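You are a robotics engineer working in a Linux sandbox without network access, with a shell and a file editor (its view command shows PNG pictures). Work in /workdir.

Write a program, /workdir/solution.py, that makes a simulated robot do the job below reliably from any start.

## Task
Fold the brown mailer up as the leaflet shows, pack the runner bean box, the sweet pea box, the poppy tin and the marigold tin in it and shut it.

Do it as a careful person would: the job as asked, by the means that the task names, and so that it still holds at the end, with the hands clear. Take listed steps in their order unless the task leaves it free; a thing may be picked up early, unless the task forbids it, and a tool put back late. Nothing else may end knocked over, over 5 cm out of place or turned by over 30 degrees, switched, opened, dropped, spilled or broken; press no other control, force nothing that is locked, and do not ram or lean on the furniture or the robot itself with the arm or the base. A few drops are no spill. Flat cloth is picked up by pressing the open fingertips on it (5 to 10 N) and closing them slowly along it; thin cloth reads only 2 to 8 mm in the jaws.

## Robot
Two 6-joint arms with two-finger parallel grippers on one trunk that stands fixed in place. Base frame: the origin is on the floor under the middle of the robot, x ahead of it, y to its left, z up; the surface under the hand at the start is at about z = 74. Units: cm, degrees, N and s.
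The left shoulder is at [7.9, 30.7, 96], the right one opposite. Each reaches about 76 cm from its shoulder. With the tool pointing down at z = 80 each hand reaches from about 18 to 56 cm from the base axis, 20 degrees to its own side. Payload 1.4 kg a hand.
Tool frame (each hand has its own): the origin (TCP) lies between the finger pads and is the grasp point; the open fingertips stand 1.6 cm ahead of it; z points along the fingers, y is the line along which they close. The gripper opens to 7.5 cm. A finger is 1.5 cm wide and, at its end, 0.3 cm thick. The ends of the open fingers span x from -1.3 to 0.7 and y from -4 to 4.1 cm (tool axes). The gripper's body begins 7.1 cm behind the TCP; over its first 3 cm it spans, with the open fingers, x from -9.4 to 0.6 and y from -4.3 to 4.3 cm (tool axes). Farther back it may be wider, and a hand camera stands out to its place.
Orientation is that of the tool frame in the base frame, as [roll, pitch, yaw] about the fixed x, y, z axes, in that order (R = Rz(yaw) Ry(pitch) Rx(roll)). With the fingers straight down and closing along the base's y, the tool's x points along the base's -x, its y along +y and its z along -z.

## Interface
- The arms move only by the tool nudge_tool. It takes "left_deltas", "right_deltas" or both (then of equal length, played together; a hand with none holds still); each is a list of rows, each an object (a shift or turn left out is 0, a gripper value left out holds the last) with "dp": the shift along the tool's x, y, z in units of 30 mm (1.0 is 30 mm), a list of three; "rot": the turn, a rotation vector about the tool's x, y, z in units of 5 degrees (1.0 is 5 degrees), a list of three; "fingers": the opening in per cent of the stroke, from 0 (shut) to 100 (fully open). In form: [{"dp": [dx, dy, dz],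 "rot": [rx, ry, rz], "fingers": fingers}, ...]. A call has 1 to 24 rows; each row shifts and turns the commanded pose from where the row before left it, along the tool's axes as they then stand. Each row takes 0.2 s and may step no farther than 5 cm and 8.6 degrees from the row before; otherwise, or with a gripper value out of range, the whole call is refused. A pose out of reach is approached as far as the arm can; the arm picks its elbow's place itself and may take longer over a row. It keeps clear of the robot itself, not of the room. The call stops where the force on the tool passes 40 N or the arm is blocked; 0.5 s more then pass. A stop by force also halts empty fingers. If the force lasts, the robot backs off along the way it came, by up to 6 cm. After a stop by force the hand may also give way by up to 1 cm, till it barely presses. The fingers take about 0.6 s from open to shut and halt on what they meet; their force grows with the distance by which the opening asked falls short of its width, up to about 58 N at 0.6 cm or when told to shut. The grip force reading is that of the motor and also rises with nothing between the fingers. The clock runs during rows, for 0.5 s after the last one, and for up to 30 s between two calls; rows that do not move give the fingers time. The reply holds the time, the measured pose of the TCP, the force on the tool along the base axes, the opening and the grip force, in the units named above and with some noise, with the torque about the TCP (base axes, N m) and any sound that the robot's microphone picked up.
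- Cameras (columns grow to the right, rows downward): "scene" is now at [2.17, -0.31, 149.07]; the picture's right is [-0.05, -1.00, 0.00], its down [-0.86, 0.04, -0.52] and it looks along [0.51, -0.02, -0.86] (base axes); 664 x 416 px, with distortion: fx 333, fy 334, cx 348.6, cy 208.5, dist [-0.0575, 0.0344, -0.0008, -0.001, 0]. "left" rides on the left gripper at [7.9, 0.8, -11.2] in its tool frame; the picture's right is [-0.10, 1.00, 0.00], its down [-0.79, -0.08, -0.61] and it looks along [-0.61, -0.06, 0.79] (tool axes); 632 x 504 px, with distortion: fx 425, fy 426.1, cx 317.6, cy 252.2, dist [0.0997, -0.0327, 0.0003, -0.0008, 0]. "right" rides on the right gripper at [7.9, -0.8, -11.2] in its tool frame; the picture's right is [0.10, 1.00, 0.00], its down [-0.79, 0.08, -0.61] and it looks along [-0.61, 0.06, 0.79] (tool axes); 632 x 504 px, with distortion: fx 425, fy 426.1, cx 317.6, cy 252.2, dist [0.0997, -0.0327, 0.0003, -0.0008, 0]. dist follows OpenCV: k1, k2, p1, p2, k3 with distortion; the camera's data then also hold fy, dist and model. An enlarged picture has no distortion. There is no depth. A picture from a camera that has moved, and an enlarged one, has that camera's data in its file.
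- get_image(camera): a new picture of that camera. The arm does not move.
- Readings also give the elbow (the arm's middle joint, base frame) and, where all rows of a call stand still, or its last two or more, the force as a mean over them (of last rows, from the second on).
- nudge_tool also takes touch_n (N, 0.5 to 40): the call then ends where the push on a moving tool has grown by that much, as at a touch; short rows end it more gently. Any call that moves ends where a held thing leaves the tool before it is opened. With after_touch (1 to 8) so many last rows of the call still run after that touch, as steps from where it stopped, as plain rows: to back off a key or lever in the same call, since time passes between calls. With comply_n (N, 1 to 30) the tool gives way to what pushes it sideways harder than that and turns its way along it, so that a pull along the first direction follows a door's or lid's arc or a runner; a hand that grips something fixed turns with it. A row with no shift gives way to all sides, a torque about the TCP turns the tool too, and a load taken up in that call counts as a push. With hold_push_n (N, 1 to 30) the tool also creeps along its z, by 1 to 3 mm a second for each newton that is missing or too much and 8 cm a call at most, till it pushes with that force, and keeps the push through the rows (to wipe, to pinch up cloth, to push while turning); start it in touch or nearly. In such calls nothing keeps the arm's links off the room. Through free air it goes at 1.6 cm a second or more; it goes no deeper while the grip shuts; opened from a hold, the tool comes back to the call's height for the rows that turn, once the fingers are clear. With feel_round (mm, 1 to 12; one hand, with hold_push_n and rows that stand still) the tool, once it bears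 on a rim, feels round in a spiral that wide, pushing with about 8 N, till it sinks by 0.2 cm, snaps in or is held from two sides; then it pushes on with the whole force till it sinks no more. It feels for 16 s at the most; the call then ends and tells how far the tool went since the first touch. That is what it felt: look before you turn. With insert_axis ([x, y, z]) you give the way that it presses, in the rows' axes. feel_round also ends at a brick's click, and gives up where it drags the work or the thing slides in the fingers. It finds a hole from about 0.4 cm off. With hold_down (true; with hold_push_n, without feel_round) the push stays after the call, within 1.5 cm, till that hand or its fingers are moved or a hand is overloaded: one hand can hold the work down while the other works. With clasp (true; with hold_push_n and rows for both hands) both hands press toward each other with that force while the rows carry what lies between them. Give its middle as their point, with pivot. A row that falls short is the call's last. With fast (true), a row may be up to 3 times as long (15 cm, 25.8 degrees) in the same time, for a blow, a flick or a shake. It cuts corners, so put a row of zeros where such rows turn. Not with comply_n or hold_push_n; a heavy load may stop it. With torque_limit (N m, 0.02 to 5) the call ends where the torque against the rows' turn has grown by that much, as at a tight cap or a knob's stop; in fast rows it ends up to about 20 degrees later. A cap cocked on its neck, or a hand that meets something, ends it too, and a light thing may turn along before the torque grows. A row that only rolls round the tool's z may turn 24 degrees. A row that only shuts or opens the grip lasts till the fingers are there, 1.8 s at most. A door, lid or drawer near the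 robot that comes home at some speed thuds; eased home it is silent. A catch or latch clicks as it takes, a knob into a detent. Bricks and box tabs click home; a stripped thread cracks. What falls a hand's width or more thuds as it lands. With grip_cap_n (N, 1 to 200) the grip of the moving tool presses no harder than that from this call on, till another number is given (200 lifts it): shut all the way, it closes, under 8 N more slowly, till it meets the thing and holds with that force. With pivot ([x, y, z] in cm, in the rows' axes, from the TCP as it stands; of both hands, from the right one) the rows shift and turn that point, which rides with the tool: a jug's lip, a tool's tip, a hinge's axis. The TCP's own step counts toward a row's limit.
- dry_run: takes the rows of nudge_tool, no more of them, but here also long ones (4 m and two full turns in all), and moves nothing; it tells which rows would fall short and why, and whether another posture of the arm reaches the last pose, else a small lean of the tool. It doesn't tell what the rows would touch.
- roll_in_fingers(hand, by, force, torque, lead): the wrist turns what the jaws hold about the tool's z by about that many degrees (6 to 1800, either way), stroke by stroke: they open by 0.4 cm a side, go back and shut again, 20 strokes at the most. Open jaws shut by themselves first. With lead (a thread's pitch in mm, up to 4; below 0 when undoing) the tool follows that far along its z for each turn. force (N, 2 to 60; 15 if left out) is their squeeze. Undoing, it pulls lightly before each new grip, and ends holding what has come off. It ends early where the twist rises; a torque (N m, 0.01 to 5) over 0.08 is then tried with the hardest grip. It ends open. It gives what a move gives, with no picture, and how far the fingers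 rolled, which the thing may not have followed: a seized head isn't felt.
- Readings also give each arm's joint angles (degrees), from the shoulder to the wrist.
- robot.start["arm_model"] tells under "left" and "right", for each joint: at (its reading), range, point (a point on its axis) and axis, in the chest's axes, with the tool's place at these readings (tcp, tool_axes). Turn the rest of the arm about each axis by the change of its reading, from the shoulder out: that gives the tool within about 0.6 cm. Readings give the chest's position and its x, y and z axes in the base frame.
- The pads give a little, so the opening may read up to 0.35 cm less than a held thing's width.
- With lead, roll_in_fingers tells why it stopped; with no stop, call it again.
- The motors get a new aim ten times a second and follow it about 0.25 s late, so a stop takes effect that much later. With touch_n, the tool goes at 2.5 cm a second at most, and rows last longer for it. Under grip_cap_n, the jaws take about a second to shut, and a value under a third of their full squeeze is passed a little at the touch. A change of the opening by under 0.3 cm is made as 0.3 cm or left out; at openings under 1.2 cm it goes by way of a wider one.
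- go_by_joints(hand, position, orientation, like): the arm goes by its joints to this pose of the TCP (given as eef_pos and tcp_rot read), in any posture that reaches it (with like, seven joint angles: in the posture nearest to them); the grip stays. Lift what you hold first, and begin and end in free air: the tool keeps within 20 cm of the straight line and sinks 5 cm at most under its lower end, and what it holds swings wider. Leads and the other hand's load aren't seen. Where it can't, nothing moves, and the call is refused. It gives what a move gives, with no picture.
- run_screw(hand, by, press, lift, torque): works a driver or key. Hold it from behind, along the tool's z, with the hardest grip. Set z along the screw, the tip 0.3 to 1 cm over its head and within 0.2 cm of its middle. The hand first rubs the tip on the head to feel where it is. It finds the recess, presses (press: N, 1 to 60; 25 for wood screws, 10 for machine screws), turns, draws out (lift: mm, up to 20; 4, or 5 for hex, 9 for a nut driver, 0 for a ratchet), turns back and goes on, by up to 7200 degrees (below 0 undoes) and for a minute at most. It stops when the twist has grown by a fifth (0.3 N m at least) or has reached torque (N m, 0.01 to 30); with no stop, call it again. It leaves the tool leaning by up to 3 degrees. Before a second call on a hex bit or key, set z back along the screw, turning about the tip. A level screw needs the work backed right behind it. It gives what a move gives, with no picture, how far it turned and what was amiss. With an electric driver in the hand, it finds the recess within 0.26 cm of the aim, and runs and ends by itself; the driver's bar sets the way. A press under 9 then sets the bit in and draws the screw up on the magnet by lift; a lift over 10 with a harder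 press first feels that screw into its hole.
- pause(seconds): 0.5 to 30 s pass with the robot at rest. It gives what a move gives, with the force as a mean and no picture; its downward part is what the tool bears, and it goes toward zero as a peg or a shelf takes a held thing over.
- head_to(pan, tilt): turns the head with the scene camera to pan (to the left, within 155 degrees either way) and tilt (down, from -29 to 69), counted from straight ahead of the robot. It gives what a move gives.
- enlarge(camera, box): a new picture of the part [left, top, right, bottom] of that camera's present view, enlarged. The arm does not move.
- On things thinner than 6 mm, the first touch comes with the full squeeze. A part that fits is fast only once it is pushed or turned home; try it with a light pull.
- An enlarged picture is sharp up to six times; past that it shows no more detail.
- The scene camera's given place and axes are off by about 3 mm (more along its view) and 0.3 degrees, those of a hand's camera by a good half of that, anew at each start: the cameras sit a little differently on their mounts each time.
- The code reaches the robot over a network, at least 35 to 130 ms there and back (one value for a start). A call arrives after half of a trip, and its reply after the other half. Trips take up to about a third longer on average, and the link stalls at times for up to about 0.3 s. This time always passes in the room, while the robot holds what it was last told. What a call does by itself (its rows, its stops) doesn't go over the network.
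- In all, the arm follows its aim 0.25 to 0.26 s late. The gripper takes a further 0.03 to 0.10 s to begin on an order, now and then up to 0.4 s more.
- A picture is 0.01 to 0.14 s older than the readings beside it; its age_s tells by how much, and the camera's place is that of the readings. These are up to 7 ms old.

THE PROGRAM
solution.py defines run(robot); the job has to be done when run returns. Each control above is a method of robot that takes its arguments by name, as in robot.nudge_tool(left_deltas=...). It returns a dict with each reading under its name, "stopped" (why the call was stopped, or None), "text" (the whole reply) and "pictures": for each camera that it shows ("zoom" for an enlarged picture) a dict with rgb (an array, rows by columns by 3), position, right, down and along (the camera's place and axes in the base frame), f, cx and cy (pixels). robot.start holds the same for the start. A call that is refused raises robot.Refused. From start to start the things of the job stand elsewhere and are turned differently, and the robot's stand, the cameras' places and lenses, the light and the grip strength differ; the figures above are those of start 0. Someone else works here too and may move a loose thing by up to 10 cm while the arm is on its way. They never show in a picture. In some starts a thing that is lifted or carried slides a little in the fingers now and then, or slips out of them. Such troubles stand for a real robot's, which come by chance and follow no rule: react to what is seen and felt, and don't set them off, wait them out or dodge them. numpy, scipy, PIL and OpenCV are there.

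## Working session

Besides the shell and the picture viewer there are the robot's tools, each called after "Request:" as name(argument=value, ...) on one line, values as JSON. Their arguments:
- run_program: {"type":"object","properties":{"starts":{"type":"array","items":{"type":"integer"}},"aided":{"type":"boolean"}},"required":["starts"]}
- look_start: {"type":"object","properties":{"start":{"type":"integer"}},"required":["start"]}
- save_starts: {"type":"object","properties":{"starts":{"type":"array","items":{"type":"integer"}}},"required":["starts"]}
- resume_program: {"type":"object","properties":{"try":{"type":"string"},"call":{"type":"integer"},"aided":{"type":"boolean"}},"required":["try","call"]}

Start 0 reads:
time: 0.0
left_eef_pos: [29.3, 41.28, 95.02]
left_tcp_rot: [179.0, -0.3, -179.8]
left_ft_force: [0.2, -0.5, -0.9]
left_moment: [-0.01, 0.0, -0.02]
left_finger_gap: 7.5
left_gripper_force: 0.0
left_joint angles: [-21.6, 6.2, 0.0, 104.9, 68.8, 91.0, -21.4]
left_elbow: [10.5, 31.8, 122.18]
right_eef_pos: [32.6, -21.86, 95.55]
right_tcp_rot: [-179.9, -0.8, 179.9]
right_ft_force: [0.7, 0.5, -0.5]
right_moment: [0.01, -0.02, 0.01]
right_finger_gap: 7.5
right_gripper_force: 0.1
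right_joint angles: [14.7, 11.5, 0.0, 97.6, 71.7, 89.9, 14.7]
right_elbow: [13.0, -28.21, 121.89]
chest position: [-0.0, 0.0, 96.0]
chest axes: [[1.0, 0.0, 0.0], [0.0, 1.0, 0.0], [0.0, 0.0, 1.0]]
head pan, tilt: [-2.7, 59.0]
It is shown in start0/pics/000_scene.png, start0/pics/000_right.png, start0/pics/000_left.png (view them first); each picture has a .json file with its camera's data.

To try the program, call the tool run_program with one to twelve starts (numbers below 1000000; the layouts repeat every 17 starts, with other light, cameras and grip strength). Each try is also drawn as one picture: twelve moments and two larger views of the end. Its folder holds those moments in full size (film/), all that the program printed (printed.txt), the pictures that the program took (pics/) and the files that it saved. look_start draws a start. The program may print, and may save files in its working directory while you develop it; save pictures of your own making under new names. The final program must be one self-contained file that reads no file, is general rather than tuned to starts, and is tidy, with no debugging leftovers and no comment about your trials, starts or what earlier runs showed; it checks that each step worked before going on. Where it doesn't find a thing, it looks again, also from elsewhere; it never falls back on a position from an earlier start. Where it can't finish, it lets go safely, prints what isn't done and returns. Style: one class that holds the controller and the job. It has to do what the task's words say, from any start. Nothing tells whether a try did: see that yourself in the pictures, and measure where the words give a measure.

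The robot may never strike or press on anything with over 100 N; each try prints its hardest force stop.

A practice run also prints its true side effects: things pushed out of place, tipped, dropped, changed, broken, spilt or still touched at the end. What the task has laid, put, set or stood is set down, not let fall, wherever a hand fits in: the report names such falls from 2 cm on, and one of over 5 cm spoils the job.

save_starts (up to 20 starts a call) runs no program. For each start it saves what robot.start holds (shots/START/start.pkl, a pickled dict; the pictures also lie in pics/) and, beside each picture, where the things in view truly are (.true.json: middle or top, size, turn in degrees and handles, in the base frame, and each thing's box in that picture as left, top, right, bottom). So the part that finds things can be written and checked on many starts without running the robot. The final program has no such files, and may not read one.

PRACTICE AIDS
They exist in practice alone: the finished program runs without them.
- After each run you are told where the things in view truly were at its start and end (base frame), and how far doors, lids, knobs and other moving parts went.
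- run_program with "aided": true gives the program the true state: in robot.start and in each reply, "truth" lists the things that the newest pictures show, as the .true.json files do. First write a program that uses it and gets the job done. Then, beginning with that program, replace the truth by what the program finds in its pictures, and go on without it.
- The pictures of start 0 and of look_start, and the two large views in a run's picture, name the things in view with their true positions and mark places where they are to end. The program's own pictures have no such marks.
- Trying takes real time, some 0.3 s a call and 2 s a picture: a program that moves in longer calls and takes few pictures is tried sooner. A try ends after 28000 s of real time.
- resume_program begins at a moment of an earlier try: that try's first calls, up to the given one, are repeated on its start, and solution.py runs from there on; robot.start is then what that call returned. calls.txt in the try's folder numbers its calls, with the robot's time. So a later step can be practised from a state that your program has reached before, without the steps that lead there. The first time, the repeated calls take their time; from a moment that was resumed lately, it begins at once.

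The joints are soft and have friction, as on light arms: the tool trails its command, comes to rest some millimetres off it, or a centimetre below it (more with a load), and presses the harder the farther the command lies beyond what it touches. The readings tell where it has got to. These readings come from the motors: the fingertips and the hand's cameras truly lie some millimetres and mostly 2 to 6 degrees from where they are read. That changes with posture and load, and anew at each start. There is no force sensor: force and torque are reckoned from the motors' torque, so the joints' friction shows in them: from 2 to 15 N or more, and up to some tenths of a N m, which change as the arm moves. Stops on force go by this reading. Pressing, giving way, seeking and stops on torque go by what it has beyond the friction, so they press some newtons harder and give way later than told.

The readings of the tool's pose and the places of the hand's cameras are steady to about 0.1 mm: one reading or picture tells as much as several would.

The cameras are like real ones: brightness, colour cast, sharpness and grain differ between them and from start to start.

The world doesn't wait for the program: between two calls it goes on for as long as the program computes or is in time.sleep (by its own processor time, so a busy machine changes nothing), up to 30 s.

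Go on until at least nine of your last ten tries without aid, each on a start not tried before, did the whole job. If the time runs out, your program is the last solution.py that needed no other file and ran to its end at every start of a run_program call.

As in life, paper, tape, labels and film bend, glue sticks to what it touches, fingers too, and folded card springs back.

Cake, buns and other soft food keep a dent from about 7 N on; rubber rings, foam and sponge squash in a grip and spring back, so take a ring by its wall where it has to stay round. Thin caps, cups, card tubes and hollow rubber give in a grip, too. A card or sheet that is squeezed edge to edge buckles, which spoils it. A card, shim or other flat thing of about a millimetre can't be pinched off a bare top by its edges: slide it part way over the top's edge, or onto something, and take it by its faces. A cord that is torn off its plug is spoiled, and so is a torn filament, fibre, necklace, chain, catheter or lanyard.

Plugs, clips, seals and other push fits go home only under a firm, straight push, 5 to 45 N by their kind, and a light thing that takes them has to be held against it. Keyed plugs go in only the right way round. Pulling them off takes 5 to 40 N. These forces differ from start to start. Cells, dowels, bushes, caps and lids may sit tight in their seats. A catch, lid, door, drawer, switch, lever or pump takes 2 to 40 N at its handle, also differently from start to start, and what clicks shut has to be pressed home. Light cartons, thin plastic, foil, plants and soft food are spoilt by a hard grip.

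```bash
cd /workdir; ls -laR . | head -50; cat start0/pics/*.json; nproc; free -g; python3 -V
```

```text
.:
total 16
drwxr-xr-x  4 agent agent 4096 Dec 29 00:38 .
drwxr-xr-x 22 root  root  4096 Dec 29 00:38 ..
drwxr-xr-x  2 agent agent 4096 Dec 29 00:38 pics
drwxr-xr-x  3 agent agent 4096 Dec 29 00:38 start0

./pics:
total 8
drwxr-xr-x 2 agent agent 4096 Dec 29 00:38 .
drwxr-xr-x 4 agent agent 4096 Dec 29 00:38 ..

./start0:
total 12
drwxr-xr-x 3 agent agent 4096 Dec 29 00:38 .
drwxr-xr-x 4 agent agent 4096 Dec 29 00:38 ..
drwxr-xr-x 2 agent agent 4096 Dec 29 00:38 pics

./start0/pics:
total 1156
drwxr-xr-x 2 agent agent   4096 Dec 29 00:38 .
drwxr-xr-x 3 agent agent   4096 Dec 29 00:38 ..
-rw-r--r-- 1 agent agent    275 Jan  1  1970 000_left.json
-rw-r--r-- 1 agent agent 350131 Jan  1  1970 000_left.png
-rw-r--r-- 1 agent agent    275 Jan  1  1970 000_right.json
-rw-r--r-- 1 agent agent 410748 Jan  1  1970 000_right.png
-rw-r--r-- 1 agent agent    275 Jan  1  1970 000_scene.json
-rw-r--r-- 1 agent agent 394917 Jan  1  1970 000_scene.png
{"position": [21.56, 41.92, 106.38], "right": [0.0944, 0.9954, 0.0173], "down": [0.7909, -0.0855, 0.606], "along": [0.6046, -0.0436, -0.7953], "f": 425.0, "cx": 317.6, "cy": 252.2, "fy": 426.1, "dist": [0.0997, -0.0327, 0.0003, -0.0008, 0], "model": "radial", "age_s": 0.029}{"position": [24.79, -22.52, 106.86], "right": [-0.0959, 0.9954, 0.0009], "down": [0.796, 0.0762, 0.6003], "along": [0.5975, 0.0583, -0.7997], "f": 425.0, "cx": 317.6, "cy": 252.2, "fy": 426.1, "dist": [0.0997, -0.0327, 0.0003, -0.0008, 0], "model": "radial", "age_s": 0.053}{"position": [2.17, -0.31, 149.07], "right": [-0.0463, -0.9989, 0.0], "down": [-0.8561, 0.0397, -0.5152], "along": [0.5147, -0.0239, -0.8571], "f": 333.0, "cx": 348.6, "cy": 208.5, "fy": 334.0, "dist":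 [-0.0575, 0.0344, -0.0008, -0.001, 0], "model": "radial", "age_s": 0.055}2
               total        used        free      shared  buff/cache   available
Mem:               3           0           3           0           0           3
Swap:              0           0           0
Python 3.13.15
```

View /workdir/start0/pics/000_scene.png

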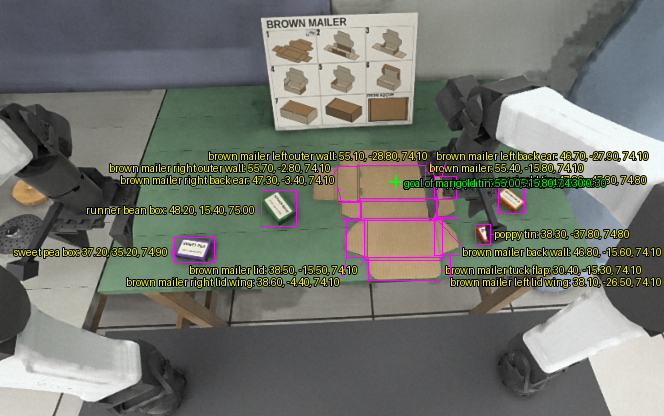

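View /workdir/start0/pics/000_right.png

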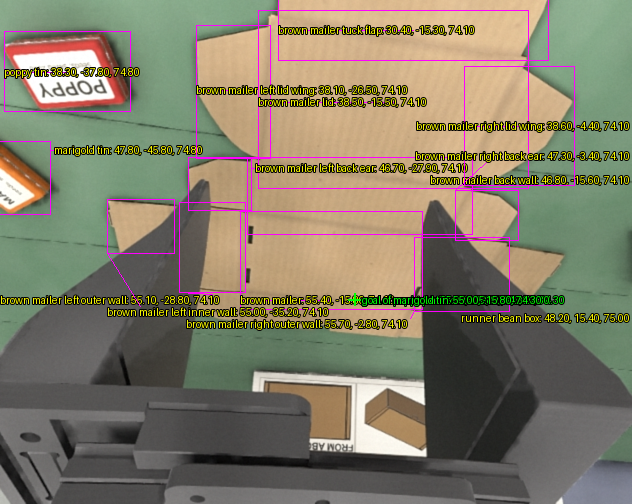

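View /workdir/start0/pics/000_left.png

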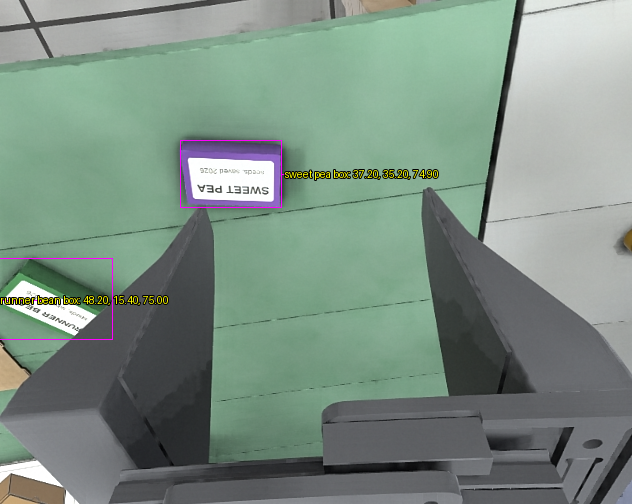

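Request:
save_starts(starts=[0,1,2,3,4,5,6,7,8,9,10,11,12,13,14,15,16])

```text
shots/0: start.pkl, pics/000_scene.true.json, pics/000_right.true.json, pics/000_left.true.json
shots/1: start.pkl, pics/000_scene.true.json, pics/000_right.true.json, pics/000_left.true.json
shots/2: start.pkl, pics/000_scene.true.json, pics/000_right.true.json, pics/000_left.true.json
shots/3: start.pkl, pics/000_scene.true.json, pics/000_right.true.json, pics/000_left.true.json
shots/4: start.pkl, pics/000_scene.true.json, pics/000_right.true.json, pics/000_left.true.json
shots/5: start.pkl, pics/000_scene.true.json, pics/000_right.true.json, pics/000_left.true.json
shots/6: start.pkl, pics/000_scene.true.json, pics/000_right.true.json, pics/000_left.true.json
shots/7: start.pkl, pics/000_scene.true.json, pics/000_right.true.json, pics/000_left.true.json
shots/8: start.pkl, pics/000_scene.true.json, pics/000_right.true.json, pics/000_left.true.json
shots/9: start.pkl, pics/000_scene.true.json, pics/000_right.true.json, pics/000_left.true.json
shots/10: start.pkl, pics/000_scene.true.json, pics/000_right.true.json, pics/000_left.true.json
shots/11: start.pkl, pics/000_scene.true.json, pics/000_right.true.json, pics/000_left.true.json
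shots/12: start.pkl, pics/000_scene.true.json, pics/000_right.true.json, pics/000_left.true.json
shots/13: start.pkl, pics/000_scene.true.json, pics/000_right.true.json, pics/000_left.true.json
shots/14: start.pkl, pics/000_scene.true.json, pics/000_right.true.json, pics/000_left.true.json
shots/15: start.pkl, pics/000_scene.true.json, pics/000_right.true.json, pics/000_left.true.json
shots/16: start.pkl, pics/000_scene.true.json, pics/000_right.true.json, pics/000_left.true.json
```

```bash
cd /workdir; cat > solution.py <<'EOF'
import numpy as np
from PIL import Image
def run(robot):
    print({k:(v if k not in('pictures',) else list(v)) for k,v in robot.start.items()})
    r=robot.enlarge(camera="scene", box=[255,5,425,135])
    print(r['text'])
    for k,p in r['pictures'].items():
        print(k,{a:b for a,b in p.items() if a!='rgb'}, p['rgb'].shape)
    for b in ([262,25,342,80],[330,25,420,80],[262,60,342,135],[330,60,420,135],[300,140,480,290]):
        r=robot.enlarge(camera="scene", box=b)
EOF
```

```text
(no output)
```

Request:
run_program(starts=[0], aided=true)

```text
start 0: the program ran to its end; ended at 0 s after 6 calls; force stops 0; side effects: none; picture: runs/002_start0/film.png
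truly, at the start (base frame, cm): brown mailer middle [55.4, -15.8, 74.1], turned 89.0 degrees; runner bean box middle [48.2, 15.4, 75.0], turned -145.0 degrees; brown mailer inside top [55.0, -15.8, 74.3], turned 89.0 degrees; sweet pea box middle [37.2, 35.2, 74.9], turned -101.0 degrees; poppy tin middle [38.3, -37.8, 74.8], turned -77.0 degrees; marigold tin middle [47.8, -45.8, 74.8], turned -144.0 degrees; brown mailer tuck flap middle [30.4, -15.3, 74.1], turned to -0.0 degrees (shut 90.0, open 0.0); brown mailer left lid wing middle [38.1, -26.5, 74.1], turned to 0.0 degrees (shut 90.0, open 0.0); brown mailer lid middle [38.5, -15.5, 74.1], turned to -0.0 degrees (shut 90.0, open 0.0); brown mailer back wall middle [46.8, -15.6, 74.1], turned to -0.0 degrees (shut 90.0, open 0.0); brown mailer left back ear middle [46.7, -27.9, 74.1], turned to 0.0 degrees (shut 90.0, open 0.0); brown mailer right lid wing middle [38.6, -4.4, 74.1], turned to 0.0 degrees (shut 90.0, open 0.0); brown mailer right back ear middle [47.3, -3.4, 74.1], turned to 0.0 degrees (shut 90.0, open 0.0); brown mailer left outer wall middle [55.1, -28.8, 74.1], turned to -0.0 degrees (shut 90.0, open 0.0); brown mailer left inner wall middle [55.0, -35.2, 74.1], turned to 0.0 degrees (shut 90.0, open 0.0); brown mailer right outer wall middle [55.7, -2.8, 74.1], turned to -0.0 degrees (shut 90.0, open 0.0)
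truly, at the end (base frame, cm): brown mailer middle [55.4, -15.8, 74.1], turned 89.0 degrees; runner bean box middle [48.2, 15.4, 75.0], turned -145.0 degrees; brown mailer inside top [55.0, -15.8, 74.3], turned 89.0 degrees; sweet pea box middle [37.2, 35.2, 74.9], turned -101.0 degrees; poppy tin middle [38.3, -37.8, 74.8], turned -77.0 degrees; marigold tin middle [47.8, -45.8, 74.8], turned -144.0 degrees; brown mailer tuck flap middle [30.4, -15.3, 74.1], turned to -0.0 degrees (shut 90.0, open 0.0); brown mailer left lid wing middle [38.1, -26.5, 74.1], turned to 0.0 degrees (shut 90.0, open 0.0); brown mailer lid middle [38.5, -15.5, 74.1], turned to -0.0 degrees (shut 90.0, open 0.0); brown mailer back wall middle [46.8, -15.6, 74.1], turned to -0.0 degrees (shut 90.0, open 0.0); brown mailer left back ear middle [46.7, -27.9, 74.1], turned to 0.0 degrees (shut 90.0, open 0.0); brown mailer right lid wing middle [38.6, -4.4, 74.1], turned to 0.0 degrees (shut 90.0, open 0.0); brown mailer right back ear middle [47.3, -3.4, 74.1], turned to 0.0 degrees (shut 90.0, open 0.0); brown mailer left outer wall middle [55.1, -28.8, 74.1], turned to -0.0 degrees (shut 90.0, open 0.0); brown mailer left inner wall middle [55.0, -35.2, 74.1], turned to 0.0 degrees (shut 90.0, open 0.0); brown mailer right outer wall middle [55.7, -2.8, 74.1], turned to -0.0 degrees (shut 90.0, open 0.0)
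truly, parts that move: brown mailer tuck flap turns from 90 (shut) to 0 (open) degrees: -0 at the start, -0 to -0 on the way, -0 at the end; brown mailer left lid wing turns from 90 (shut) to 0 (open) degrees: 0 at the start, 0 to 0 on the way, 0 at the end; brown mailer lid turns from 90 (shut) to 0 (open) degrees: -0 at the start, -0 to -0 on the way, -0 at the end; brown mailer back wall turns from 90 (shut) to 0 (open) degrees: -0 at the start, -0 to -0 on the way, -0 at the end; brown mailer left back ear turns from 90 (shut) to 0 (open) degrees: 0 at the start, 0 to 0 on the way, 0 at the end; brown mailer right lid wing turns from 90 (shut) to 0 (open) degrees: 0 at the start, 0 to 0 on the way, 0 at the end; brown mailer right back ear turns from 90 (shut) to 0 (open) degrees: 0 at the start, 0 to 0 on the way, 0 at the end; brown mailer left outer wall turns from 90 (shut) to 0 (open) degrees: -0 at the start, -0 to -0 on the way, -0 at the end
 'handles': [[47.7, -1.5, 74.1]], 'moves': 'turns', 'axis': [1.0, -0.02, 0.0], 'pivot': [47.0, -5.9, 74.1], 'now': 0.0, 'shut_open': [90.0, 0.0]}, {'name': 'brown mailer left outer wall', 'centre': [55.1, -28.8, 74.1], 'moves': 'turns', 'axis': [-1.0, 0.02, 0.0], 'pivot': [55.2, -25.9, 74.1], 'now': -0.0, 'shut_open': [90.0, 0.0]}, {'name': 'brown mailer left inner wall', 'centre': [55.0, -35.2, 74.1], 'handles': [[54.9, -37.3, 74.1]], 'moves': 'turns', 'axis': [-1.0, 0.02, 0.0], 'pivot': [55.0, -32.4, 74.1], 'now': 0.0, 'shut_open': [90.0, 0.0]}, {'name': 'brown mailer right outer wall', 'centre': [55.7, -2.8, 74.1], 'moves': 'turns', 'axis': [1.0, -0.02, 0.0], 'pivot': [55.6, -5.7, 74.1], 'now': -0.0, 'shut_open': [90.0, 0.0]}], 'pictures': ['scene', 'right', 'left'], 'arm_model': {'left': {'at': [-21.63, 6.23, 0.0, 104.86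, 68.83, 91.03, -21.41], 'range': [[-148.0, 173.0], [-88.0, 118.0], [0.0, 0.0], [2.0, 175.0], [-88.0, 88.0], [2.0, 178.0], [-118.0, 118.0]], 'point': [[6.0, 30.0, -4.09], [7.86, 30.74, 0.0], [7.86, 30.74, 0.0], [10.52, 31.79, 26.24], [33.78, 41.02, 23.02], [37.46, 42.48, 15.63], [33.77, 41.08, 12.09]], 'axis': [[0.0, 0.0, -1.0], [-0.3687, 0.9296, 0.0], [0.0, 0.0, 0.0], [-0.3687, 0.9296, 0.0], [-0.3687, 0.9296, 0.0], [0.9296, 0.3687, 0.0013], [0.0054, -0.0173, 0.9998]], 'slides': [False, False, False, False, False, False, False], 'tcp': [29.3, 41.29, -0.98], 'tool_axes': [[-1.0, -0.004, 0.0053], [-0.0039, 0.9998, 0.0173], [-0.0054, 0.0173, -0.9998]]}, 'right': {'at': [14.66, 11.5, 0.0, 97.58, 71.72, 89.87, 14.71], 'range': [[-148.0, 173.0], [-88.0, 118.0], [0.0, 0.0], [2.0, 175.0], [-88.0, 88.0], [2.0, 178.0], [-118.0, 118.0]], 'point': [[6.0, -30.0, -4.09], [7.93, -29.49, 0.0], [7.93, -29.49, 0.0], [13.03, -28.16, 25.87], [37.33, -21.8, 23.53], [41.05, -20.83, 16.07], [37.18, -21.84, 12.6]], 'axis': [[0.0, 0.0, 1.0], [-0.253, 0.9675, 0.0], [0.0, 0.0, 0.0], [-0.253, 0.9675, 0.0], [-0.253, 0.9675, 0.0], [-0.9674, -0.253, 0.014], [-0.0141, -0.0014, -0.9999]], 'slides': [False, False, False, False, False, False, False], 'tcp': [32.59, -21.85, -0.44], 'tool_axes': [[-0.9999, 0.0009, 0.0141], [0.0009, 1.0, -0.0014], [-0.0141, -0.0014, -0.9999]]}}}
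3.12 times; it has an f, cx and cy of its own
zoom {'position': array([  2.17,  -0.31, 149.07]), 'right': array([-0.0463, -0.9989,  0.    ]), 'down': array([-0.8561,  0.0397, -0.5152]), 'along': array([ 0.5147, -0.0239, -0.8571]), 'f': 1038.4, 'cx': 358.6, 'cy': 643.9, 'age_s': 0.049} (415, 664, 3)
```

```bash
cd /workdir; find runs | head -50; cat runs/002_start0/printed.txt | head -c 9000; cat runs/002_start0/calls.txt; cat shots/0/pics/000_scene.true.json
```

```text
runs
runs/002_start0
runs/002_start0/film
runs/002_start0/film/01_0s.png
runs/002_start0/film/11_0s.png
runs/002_start0/film/09_0s.png
runs/002_start0/film/03_0s.png
runs/002_start0/film/06_0s.png
runs/002_start0/film/02_0s.png
runs/002_start0/film/00_0s.png
runs/002_start0/film/04_0s.png
runs/002_start0/film/10_0s.png
runs/002_start0/film/08_0s.png
runs/002_start0/film/07_0s.png
runs/002_start0/film/05_0s.png
runs/002_start0/calls.txt
runs/002_start0/solution.py
runs/002_start0/printed.txt
runs/002_start0/pics
runs/002_start0/pics/004_zoom.png
runs/002_start0/pics/000_scene.png
runs/002_start0/pics/003_zoom.json
runs/002_start0/pics/005_zoom.png
runs/002_start0/pics/000_left.json
runs/002_start0/pics/000_left.png
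runs/002_start0/pics/002_zoom.json
runs/002_start0/pics/000_scene.json
runs/002_start0/pics/000_right.png
runs/002_start0/pics/001_zoom.png
runs/002_start0/pics/001_zoom.json
runs/002_start0/pics/006_zoom.json
runs/002_start0/pics/006_zoom.png
runs/002_start0/pics/004_zoom.json
runs/002_start0/pics/003_zoom.png
runs/002_start0/pics/002_zoom.png
runs/002_start0/pics/005_zoom.json
runs/002_start0/pics/000_right.json
runs/002_start0/film.png
{'stopped': None, 'text': 'time: 0.0\nleft_eef_pos: [29.3, 41.28, 95.02]\nleft_tcp_rot: [179.0, -0.3, -179.8]\nleft_ft_force: [0.2, -0.5, -0.9]\nleft_moment: [-0.01, 0.0, -0.02]\nleft_finger_gap: 7.5\nleft_gripper_force: 0.0\nleft_joint angles: [-21.6, 6.2, 0.0, 104.9, 68.8, 91.0, -21.4]\nleft_elbow: [10.5, 31.8, 122.18]\nright_eef_pos: [32.6, -21.86, 95.55]\nright_tcp_rot: [-179.9, -0.8, 179.9]\nright_ft_force: [0.7, 0.5, -0.5]\nright_moment: [0.01, -0.02, 0.01]\nright_finger_gap: 7.5\nright_gripper_force: 0.1\nright_joint angles: [14.7, 11.5, 0.0, 97.6, 71.7, 89.9, 14.7]\nright_elbow: [13.0, -28.21, 121.89]\nchest position: [-0.0, 0.0, 96.0]\nchest axes: [[1.0, 0.0, 0.0], [0.0, 1.0, 0.0], [0.0, 0.0, 1.0]]\nhead pan, tilt: [-2.7, 59.0]', 'time': 0.0, 'left_eef_pos': [29.3, 41.28, 95.02], 'left_tcp_rot': [179.0, -0.3, -179.8], 'left_ft_force': [0.2, -0.5, -0.9], 'left_moment': [-0.01, 0.0, -0.02], 'left_finger_gap': 7.5, 'left_gripper_force': 0.0, 'left_joint angles': [-21.6, 6.2, 0.0, 104.9, 68.8, 91.0, -21.4], 'left_elbow': [10.5, 31.8, 122.18], 'right_eef_pos': [32.6, -21.86, 95.55], 'right_tcp_rot': [-179.9, -0.8, 179.9], 'right_ft_force': [0.7, 0.5, -0.5], 'right_moment': [0.01, -0.02, 0.01], 'right_finger_gap': 7.5, 'right_gripper_force': 0.1, 'right_joint angles': [14.7, 11.5, 0.0, 97.6, 71.7, 89.9, 14.7], 'right_elbow': [13.0, -28.21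, 121.89], 'chest position': [-0.0, 0.0, 96.0], 'chest axes': [[1.0, 0.0, 0.0], [0.0, 1.0, 0.0], [0.0, 0.0, 1.0]], 'head pan, tilt': [-2.7, 59.0], 'truth': [{'name': 'brown mailer', 'centre': [55.4, -15.8, 74.1], 'size': [20.1, 11.3, 0.3], 'yaw': 89.0, 'tilt': 0, 'foot_top_z': [74.0, 74.3]}, {'name': 'runner bean box', 'centre': [48.2, 15.4, 75.0], 'size': [8.5, 5.2, 2.0], 'yaw': -145.0, 'tilt': 0, 'foot_top_z': [74.0, 76.0]}, {'name': 'brown mailer inside', 'top': [55.0, -15.8, 74.3], 'size': [15.7, 8.6], 'yaw': 89.0}, {'name': 'sweet pea box', 'centre': [37.2, 35.2, 74.9], 'size': [7.5, 4.8, 1.8], 'yaw': -101.0, 'tilt': 0, 'foot_top_z': [74.0, 75.8]}, {'name': 'poppy tin', 'centre': [38.3, -37.8, 74.8], 'size': [6.2, 4.2, 1.7], 'yaw': -77.0, 'tilt': 0, 'foot_top_z': [74.0, 75.7]}, {'name': 'marigold tin', 'centre': [47.8, -45.8, 74.8], 'size': [6.2, 4.2, 1.7], 'yaw': -144.0, 'tilt': 0, 'foot_top_z': [74.0, 75.7]}, {'name': 'brown mailer tuck flap', 'centre': [30.4, -15.3, 74.1], 'handles': [[28.7, -15.2, 74.1]], 'moves': 'turns', 'axis': [0.02, 1.0, 0.0], 'pivot': [33.0, -15.3, 74.1], 'now': -0.0, 'shut_open': [90.0, 0.0]}, {'name': 'brown mailer left lid wing', 'centre': [38.1, -26.5, 74.1], 'handles': [[36.9, -28.5, 74.1]], 'moves': 'turns', 'axis': [-1.0, 0.02, 0.0], 'pivot': [38.4, -24.4, 74.1], 'now': 0.0, 'shut_open': [90.0, 0.0]}, {'name': 'brown mailer lid', 'centre': [38.5, -15.5, 74.1], 'moves': 'turns', 'axis': [0.02, 1.0, 0.0], 'pivot': [44.0, -15.6, 74.1], 'now': -0.0, 'shut_open': [90.0, 0.0]}, {'name': 'brown mailer back wall', 'centre': [46.8, -15.6, 74.1], 'moves': 'turns', 'axis': [0.02, 1.0, 0.0], 'pivot': [49.8, -15.7, 74.1], 'now': -0.0, 'shut_open': [90.0, 0.0]}, {'name': 'brown mailer left back ear', 'centre': [46.7, -27.9, 74.1], 'handles': [[47.1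, -29.8, 74.1]], 'moves': 'turns', 'axis': [-1.0, 0.02, 0.0], 'pivot': [46.6, -25.4, 74.1], 'now': 0.0, 'shut_open': [90.0, 0.0]}, {'name': 'brown mailer right lid wing', 'centre': [38.6, -4.4, 74.1], 'handles': [[37.5, -2.4, 74.1]], 'moves': 'turns', 'axis': [1.0, -0.02, 0.0], 'pivot': [38.8, -6.5, 74.1], 'now': 0.0, 'shut_open': [90.0, 0.0]}, {'name': 'brown mailer right back ear', 'centre': [47.3, -3.4, 74.1], 'handles': [[47.7, -1.5, 74.1]], 'moves': 'turns', 'axis': [1.0, -0.02, 0.0], 'pivot': [47.0, -5.9, 74.1], 'now': 0.0, 'shut_open': [90.0, 0.0]}, {'name': 'brown mailer left outer wall', 'centre': [55.1, -28.8, 74.1], 'moves': 'turns', 'axis': [-1.0, 0.02, 0.0], 'pivot': [55.2, -25.9, 74.1], 'now': -0.0, 'shut_open': [90.0, 0.0]}, {'name': 'brown mailer left inner wall', 'centre': [55.0, -35.2, 74.1], 'handles': [[54.9, -37.3, 74.1]], 'moves': 'turns', 'axis': [-1.0, 0.02, 0.0], 'pivot': [55.0, -32.4, 74.1], 'now': 0.0, 'shut_open': [90.0, 0.0]}, {'name': 'brown mailer right outer wall', 'centre': [55.7, -2.8, 74.1], 'moves': 'turns', 'axis': [1.0, -0.02, 0.0], 'pivot': [55.6, -5.7, 74.1], 'now': -0.0, 'shut_open': [90.0, 0.0]}], 'pictures': ['scene', 'right', 'left'], 'arm_model': {'left': {'at': [-21.63, 6.23, 0.0, 104.86, 68.83, 91.03, -21.41], 'range': [[-148.0, 173.0], [-88.0, 118.0], [0.0, 0.0], [2.0, 175.0], [-88.0, 88.0], [2.0, 178.0], [-118.0, 118.0]], 'point': [[6.0, 30.0, -4.09], [7.86, 30.74, 0.0], [7.86, 30.74, 0.0], [10.52, 31.79, 26.24], [33.78, 41.02, 23.02], [37.46, 42.48, 15.63], [33.77, 41.08, 12.09]], 'axis': [[0.0, 0.0, -1.0], [-0.3687, 0.9296, 0.0], [0.0, 0.0, 0.0], [-0.3687, 0.9296, 0.0], [-0.3687, 0.9296, 0.0], [0.9296, 0.3687, 0.0013], [0.0054, -0.0173, 0.9998]], 'slides': [False, False, False, False, False, False, False], 'tcp': [29.3,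 41.29, -0.98], 'tool_axes': [[-1.0, -0.004, 0.0053], [-0.0039, 0.9998, 0.0173], [-0.0054, 0.0173, -0.9998]]}, 'right': {'at': [14.66, 11.5, 0.0, 97.58, 71.72, 89.87, 14.71], 'range': [[-148.0, 173.0], [-88.0, 118.0], [0.0, 0.0], [2.0, 175.0], [-88.0, 88.0], [2.0, 178.0], [-118.0, 118.0]], 'point': [[6.0, -30.0, -4.09], [7.93, -29.49, 0.0], [7.93, -29.49, 0.0], [13.03, -28.16, 25.87], [37.33, -21.8, 23.53], [41.05, -20.83, 16.07], [37.18, -21.84, 12.6]], 'axis': [[0.0, 0.0, 1.0], [-0.253, 0.9675, 0.0], [0.0, 0.0, 0.0], [-0.253, 0.9675, 0.0], [-0.253, 0.9675, 0.0], [-0.9674, -0.253, 0.014], [-0.0141, -0.0014, -0.9999]], 'slides': [False, False, False, False, False, False, False], 'tcp': [32.59, -21.85, -0.44], 'tool_axes': [[-0.9999, 0.0009, 0.0141], [0.0009, 1.0, -0.0014], [-0.0141, -0.0014, -0.9999]]}}}
3.12 times; it has an f, cx and cy of its own
zoom {'position': array([  2.17,  -0.31, 149.07]), 'right': array([-0.0463, -0.9989,  0.    ]), 'down': array([-0.8561,  0.0397, -0.5152]), 'along': array([ 0.5147, -0.0239, -0.8571]), 'f': 1038.4, 'cx': 358.6, 'cy': 643.9, 'age_s': 0.049} (415, 664, 3)
1 0.1 s enlarge
2 0.1 s enlarge
3 0.2 s enlarge
4 0.2 s enlarge
5 0.3 s enlarge
6 0.4 s enlarge
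{"time_s": 0.0, "things": [{"name": "brown mailer", "centre": [55.4, -15.8, 74.1], "size": [20.1, 11.3, 0.3], "yaw": 89.0, "tilt": 0, "foot_top_z": [74.0, 74.3], "box": [357, 165, 425, 201]}, {"name": "runner bean box", "centre": [48.2, 15.4, 75.0], "size": [8.5, 5.2, 2.0], "yaw": -145.0, "tilt": 0, "foot_top_z": [74.0, 76.0], "box": [261, 190, 296, 226]}, {"name": "brown mailer inside", "top": [55.0, -15.8, 74.3], "size": [15.7, 8.6], "yaw": 89.0}, {"name": "sweet pea box", "centre": [37.2, 35.2, 74.9], "size": [7.5, 4.8, 1.8], "yaw": -101.0, "tilt": 0, "foot_top_z": [74.0, 75.8], "box": [174, 237, 214, 262]}, {"name": "poppy tin", "centre": [38.3, -37.8, 74.8], "size": [6.2, 4.2, 1.7], "yaw": -77.0, "tilt": 0, "foot_top_z": [74.0, 75.7], "box": [475, 224, 490, 244]}, {"name": "marigold tin", "centre": [47.8, -45.8, 74.8], "size": [6.2, 4.2, 1.7], "yaw": -144.0, "tilt": 0, "foot_top_z": [74.0, 75.7], "box": [498, 187, 524, 213]}, {"name": "brown mailer tuck flap", "centre": [30.4, -15.3, 74.1], "handles": [[28.7, -15.2, 74.1]], "moves": "turns", "axis": [0.02, 1.0, 0.0], "pivot": [33.0, -15.3, 74.1], "now": -0.0, "shut_open": [90.0, 0.0], "box": [368, 257, 441, 280]}, {"name": "brown mailer left lid wing", "centre": [38.1, -26.5, 74.1], "handles": [[36.9, -28.5, 74.1]], "moves": "turns", "axis": [-1.0, 0.02, 0.0], "pivot": [38.4, -24.4, 74.1], "now": 0.0, "shut_open": [90.0, 0.0], "box": [434, 219, 459, 255]}, {"name": "brown mailer lid", "centre": [38.5, -15.5, 74.1], "moves": "turns", "axis": [0.02, 1.0, 0.0], "pivot": [44.0, -15.6, 74.1], "now": -0.0, "shut_open": [90.0, 0.0], "box": [364, 218, 442, 260]}, {"name": "brown mailer back wall", "centre": [46.8, -15.6, 74.1], "moves": "turns", "axis": [0.02, 1.0, 0.0], "pivot": [49.8, -15.7, 74.1], "now": -0.0, "shut_open":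 [90.0, 0.0], "box": [360, 198, 437, 220]}, {"name": "brown mailer left back ear", "centre": [46.7, -27.9, 74.1], "handles": [[47.1, -29.8, 74.1]], "moves": "turns", "axis": [-1.0, 0.02, 0.0], "pivot": [46.6, -25.4, 74.1], "now": 0.0, "shut_open": [90.0, 0.0], "box": [436, 199, 455, 217]}, {"name": "brown mailer right lid wing", "centre": [38.6, -4.4, 74.1], "handles": [[37.5, -2.4, 74.1]], "moves": "turns", "axis": [1.0, -0.02, 0.0], "pivot": [38.8, -6.5, 74.1], "now": 0.0, "shut_open": [90.0, 0.0], "box": [346, 220, 367, 257]}, {"name": "brown mailer right back ear", "centre": [47.3, -3.4, 74.1], "handles": [[47.7, -1.5, 74.1]], "moves": "turns", "axis": [1.0, -0.02, 0.0], "pivot": [47.0, -5.9, 74.1], "now": 0.0, "shut_open": [90.0, 0.0], "box": [341, 201, 361, 219]}, {"name": "brown mailer left outer wall", "centre": [55.1, -28.8, 74.1], "moves": "turns", "axis": [-1.0, 0.02, 0.0], "pivot": [55.2, -25.9, 74.1], "now": -0.0, "shut_open": [90.0, 0.0], "box": [434, 176, 456, 199]}, {"name": "brown mailer left inner wall", "centre": [55.0, -35.2, 74.1], "handles": [[54.9, -37.3, 74.1]], "moves": "turns", "axis": [-1.0, 0.02, 0.0], "pivot": [55.0, -32.4, 74.1], "now": 0.0, "shut_open": [90.0, 0.0]}, {"name": "brown mailer right outer wall", "centre": [55.7, -2.8, 74.1], "moves": "turns", "axis": [1.0, -0.02, 0.0], "pivot": [55.6, -5.7, 74.1], "now": -0.0, "shut_open": [90.0, 0.0], "box": [337, 166, 359, 202]}]}
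```

```bash
cd /workdir; python3 -c "
from PIL import Image
ims=[Image.open(f'runs/002_start0/pics/00{i}_zoom.png') for i in range(1,7)]
print([i.size for i in ims])
W=Image.new('RGB',(1400,1000))
W.paste(ims[1],(0,0));W.paste(ims[2],(700,0));W.paste(ims[3],(0,500));W.paste(ims[4],(700,500));W.save('pics/leaf.png')
"
```

```text
[(664, 415), (664, 415), (664, 415), (664, 415), (664, 415), (664, 415)]
```

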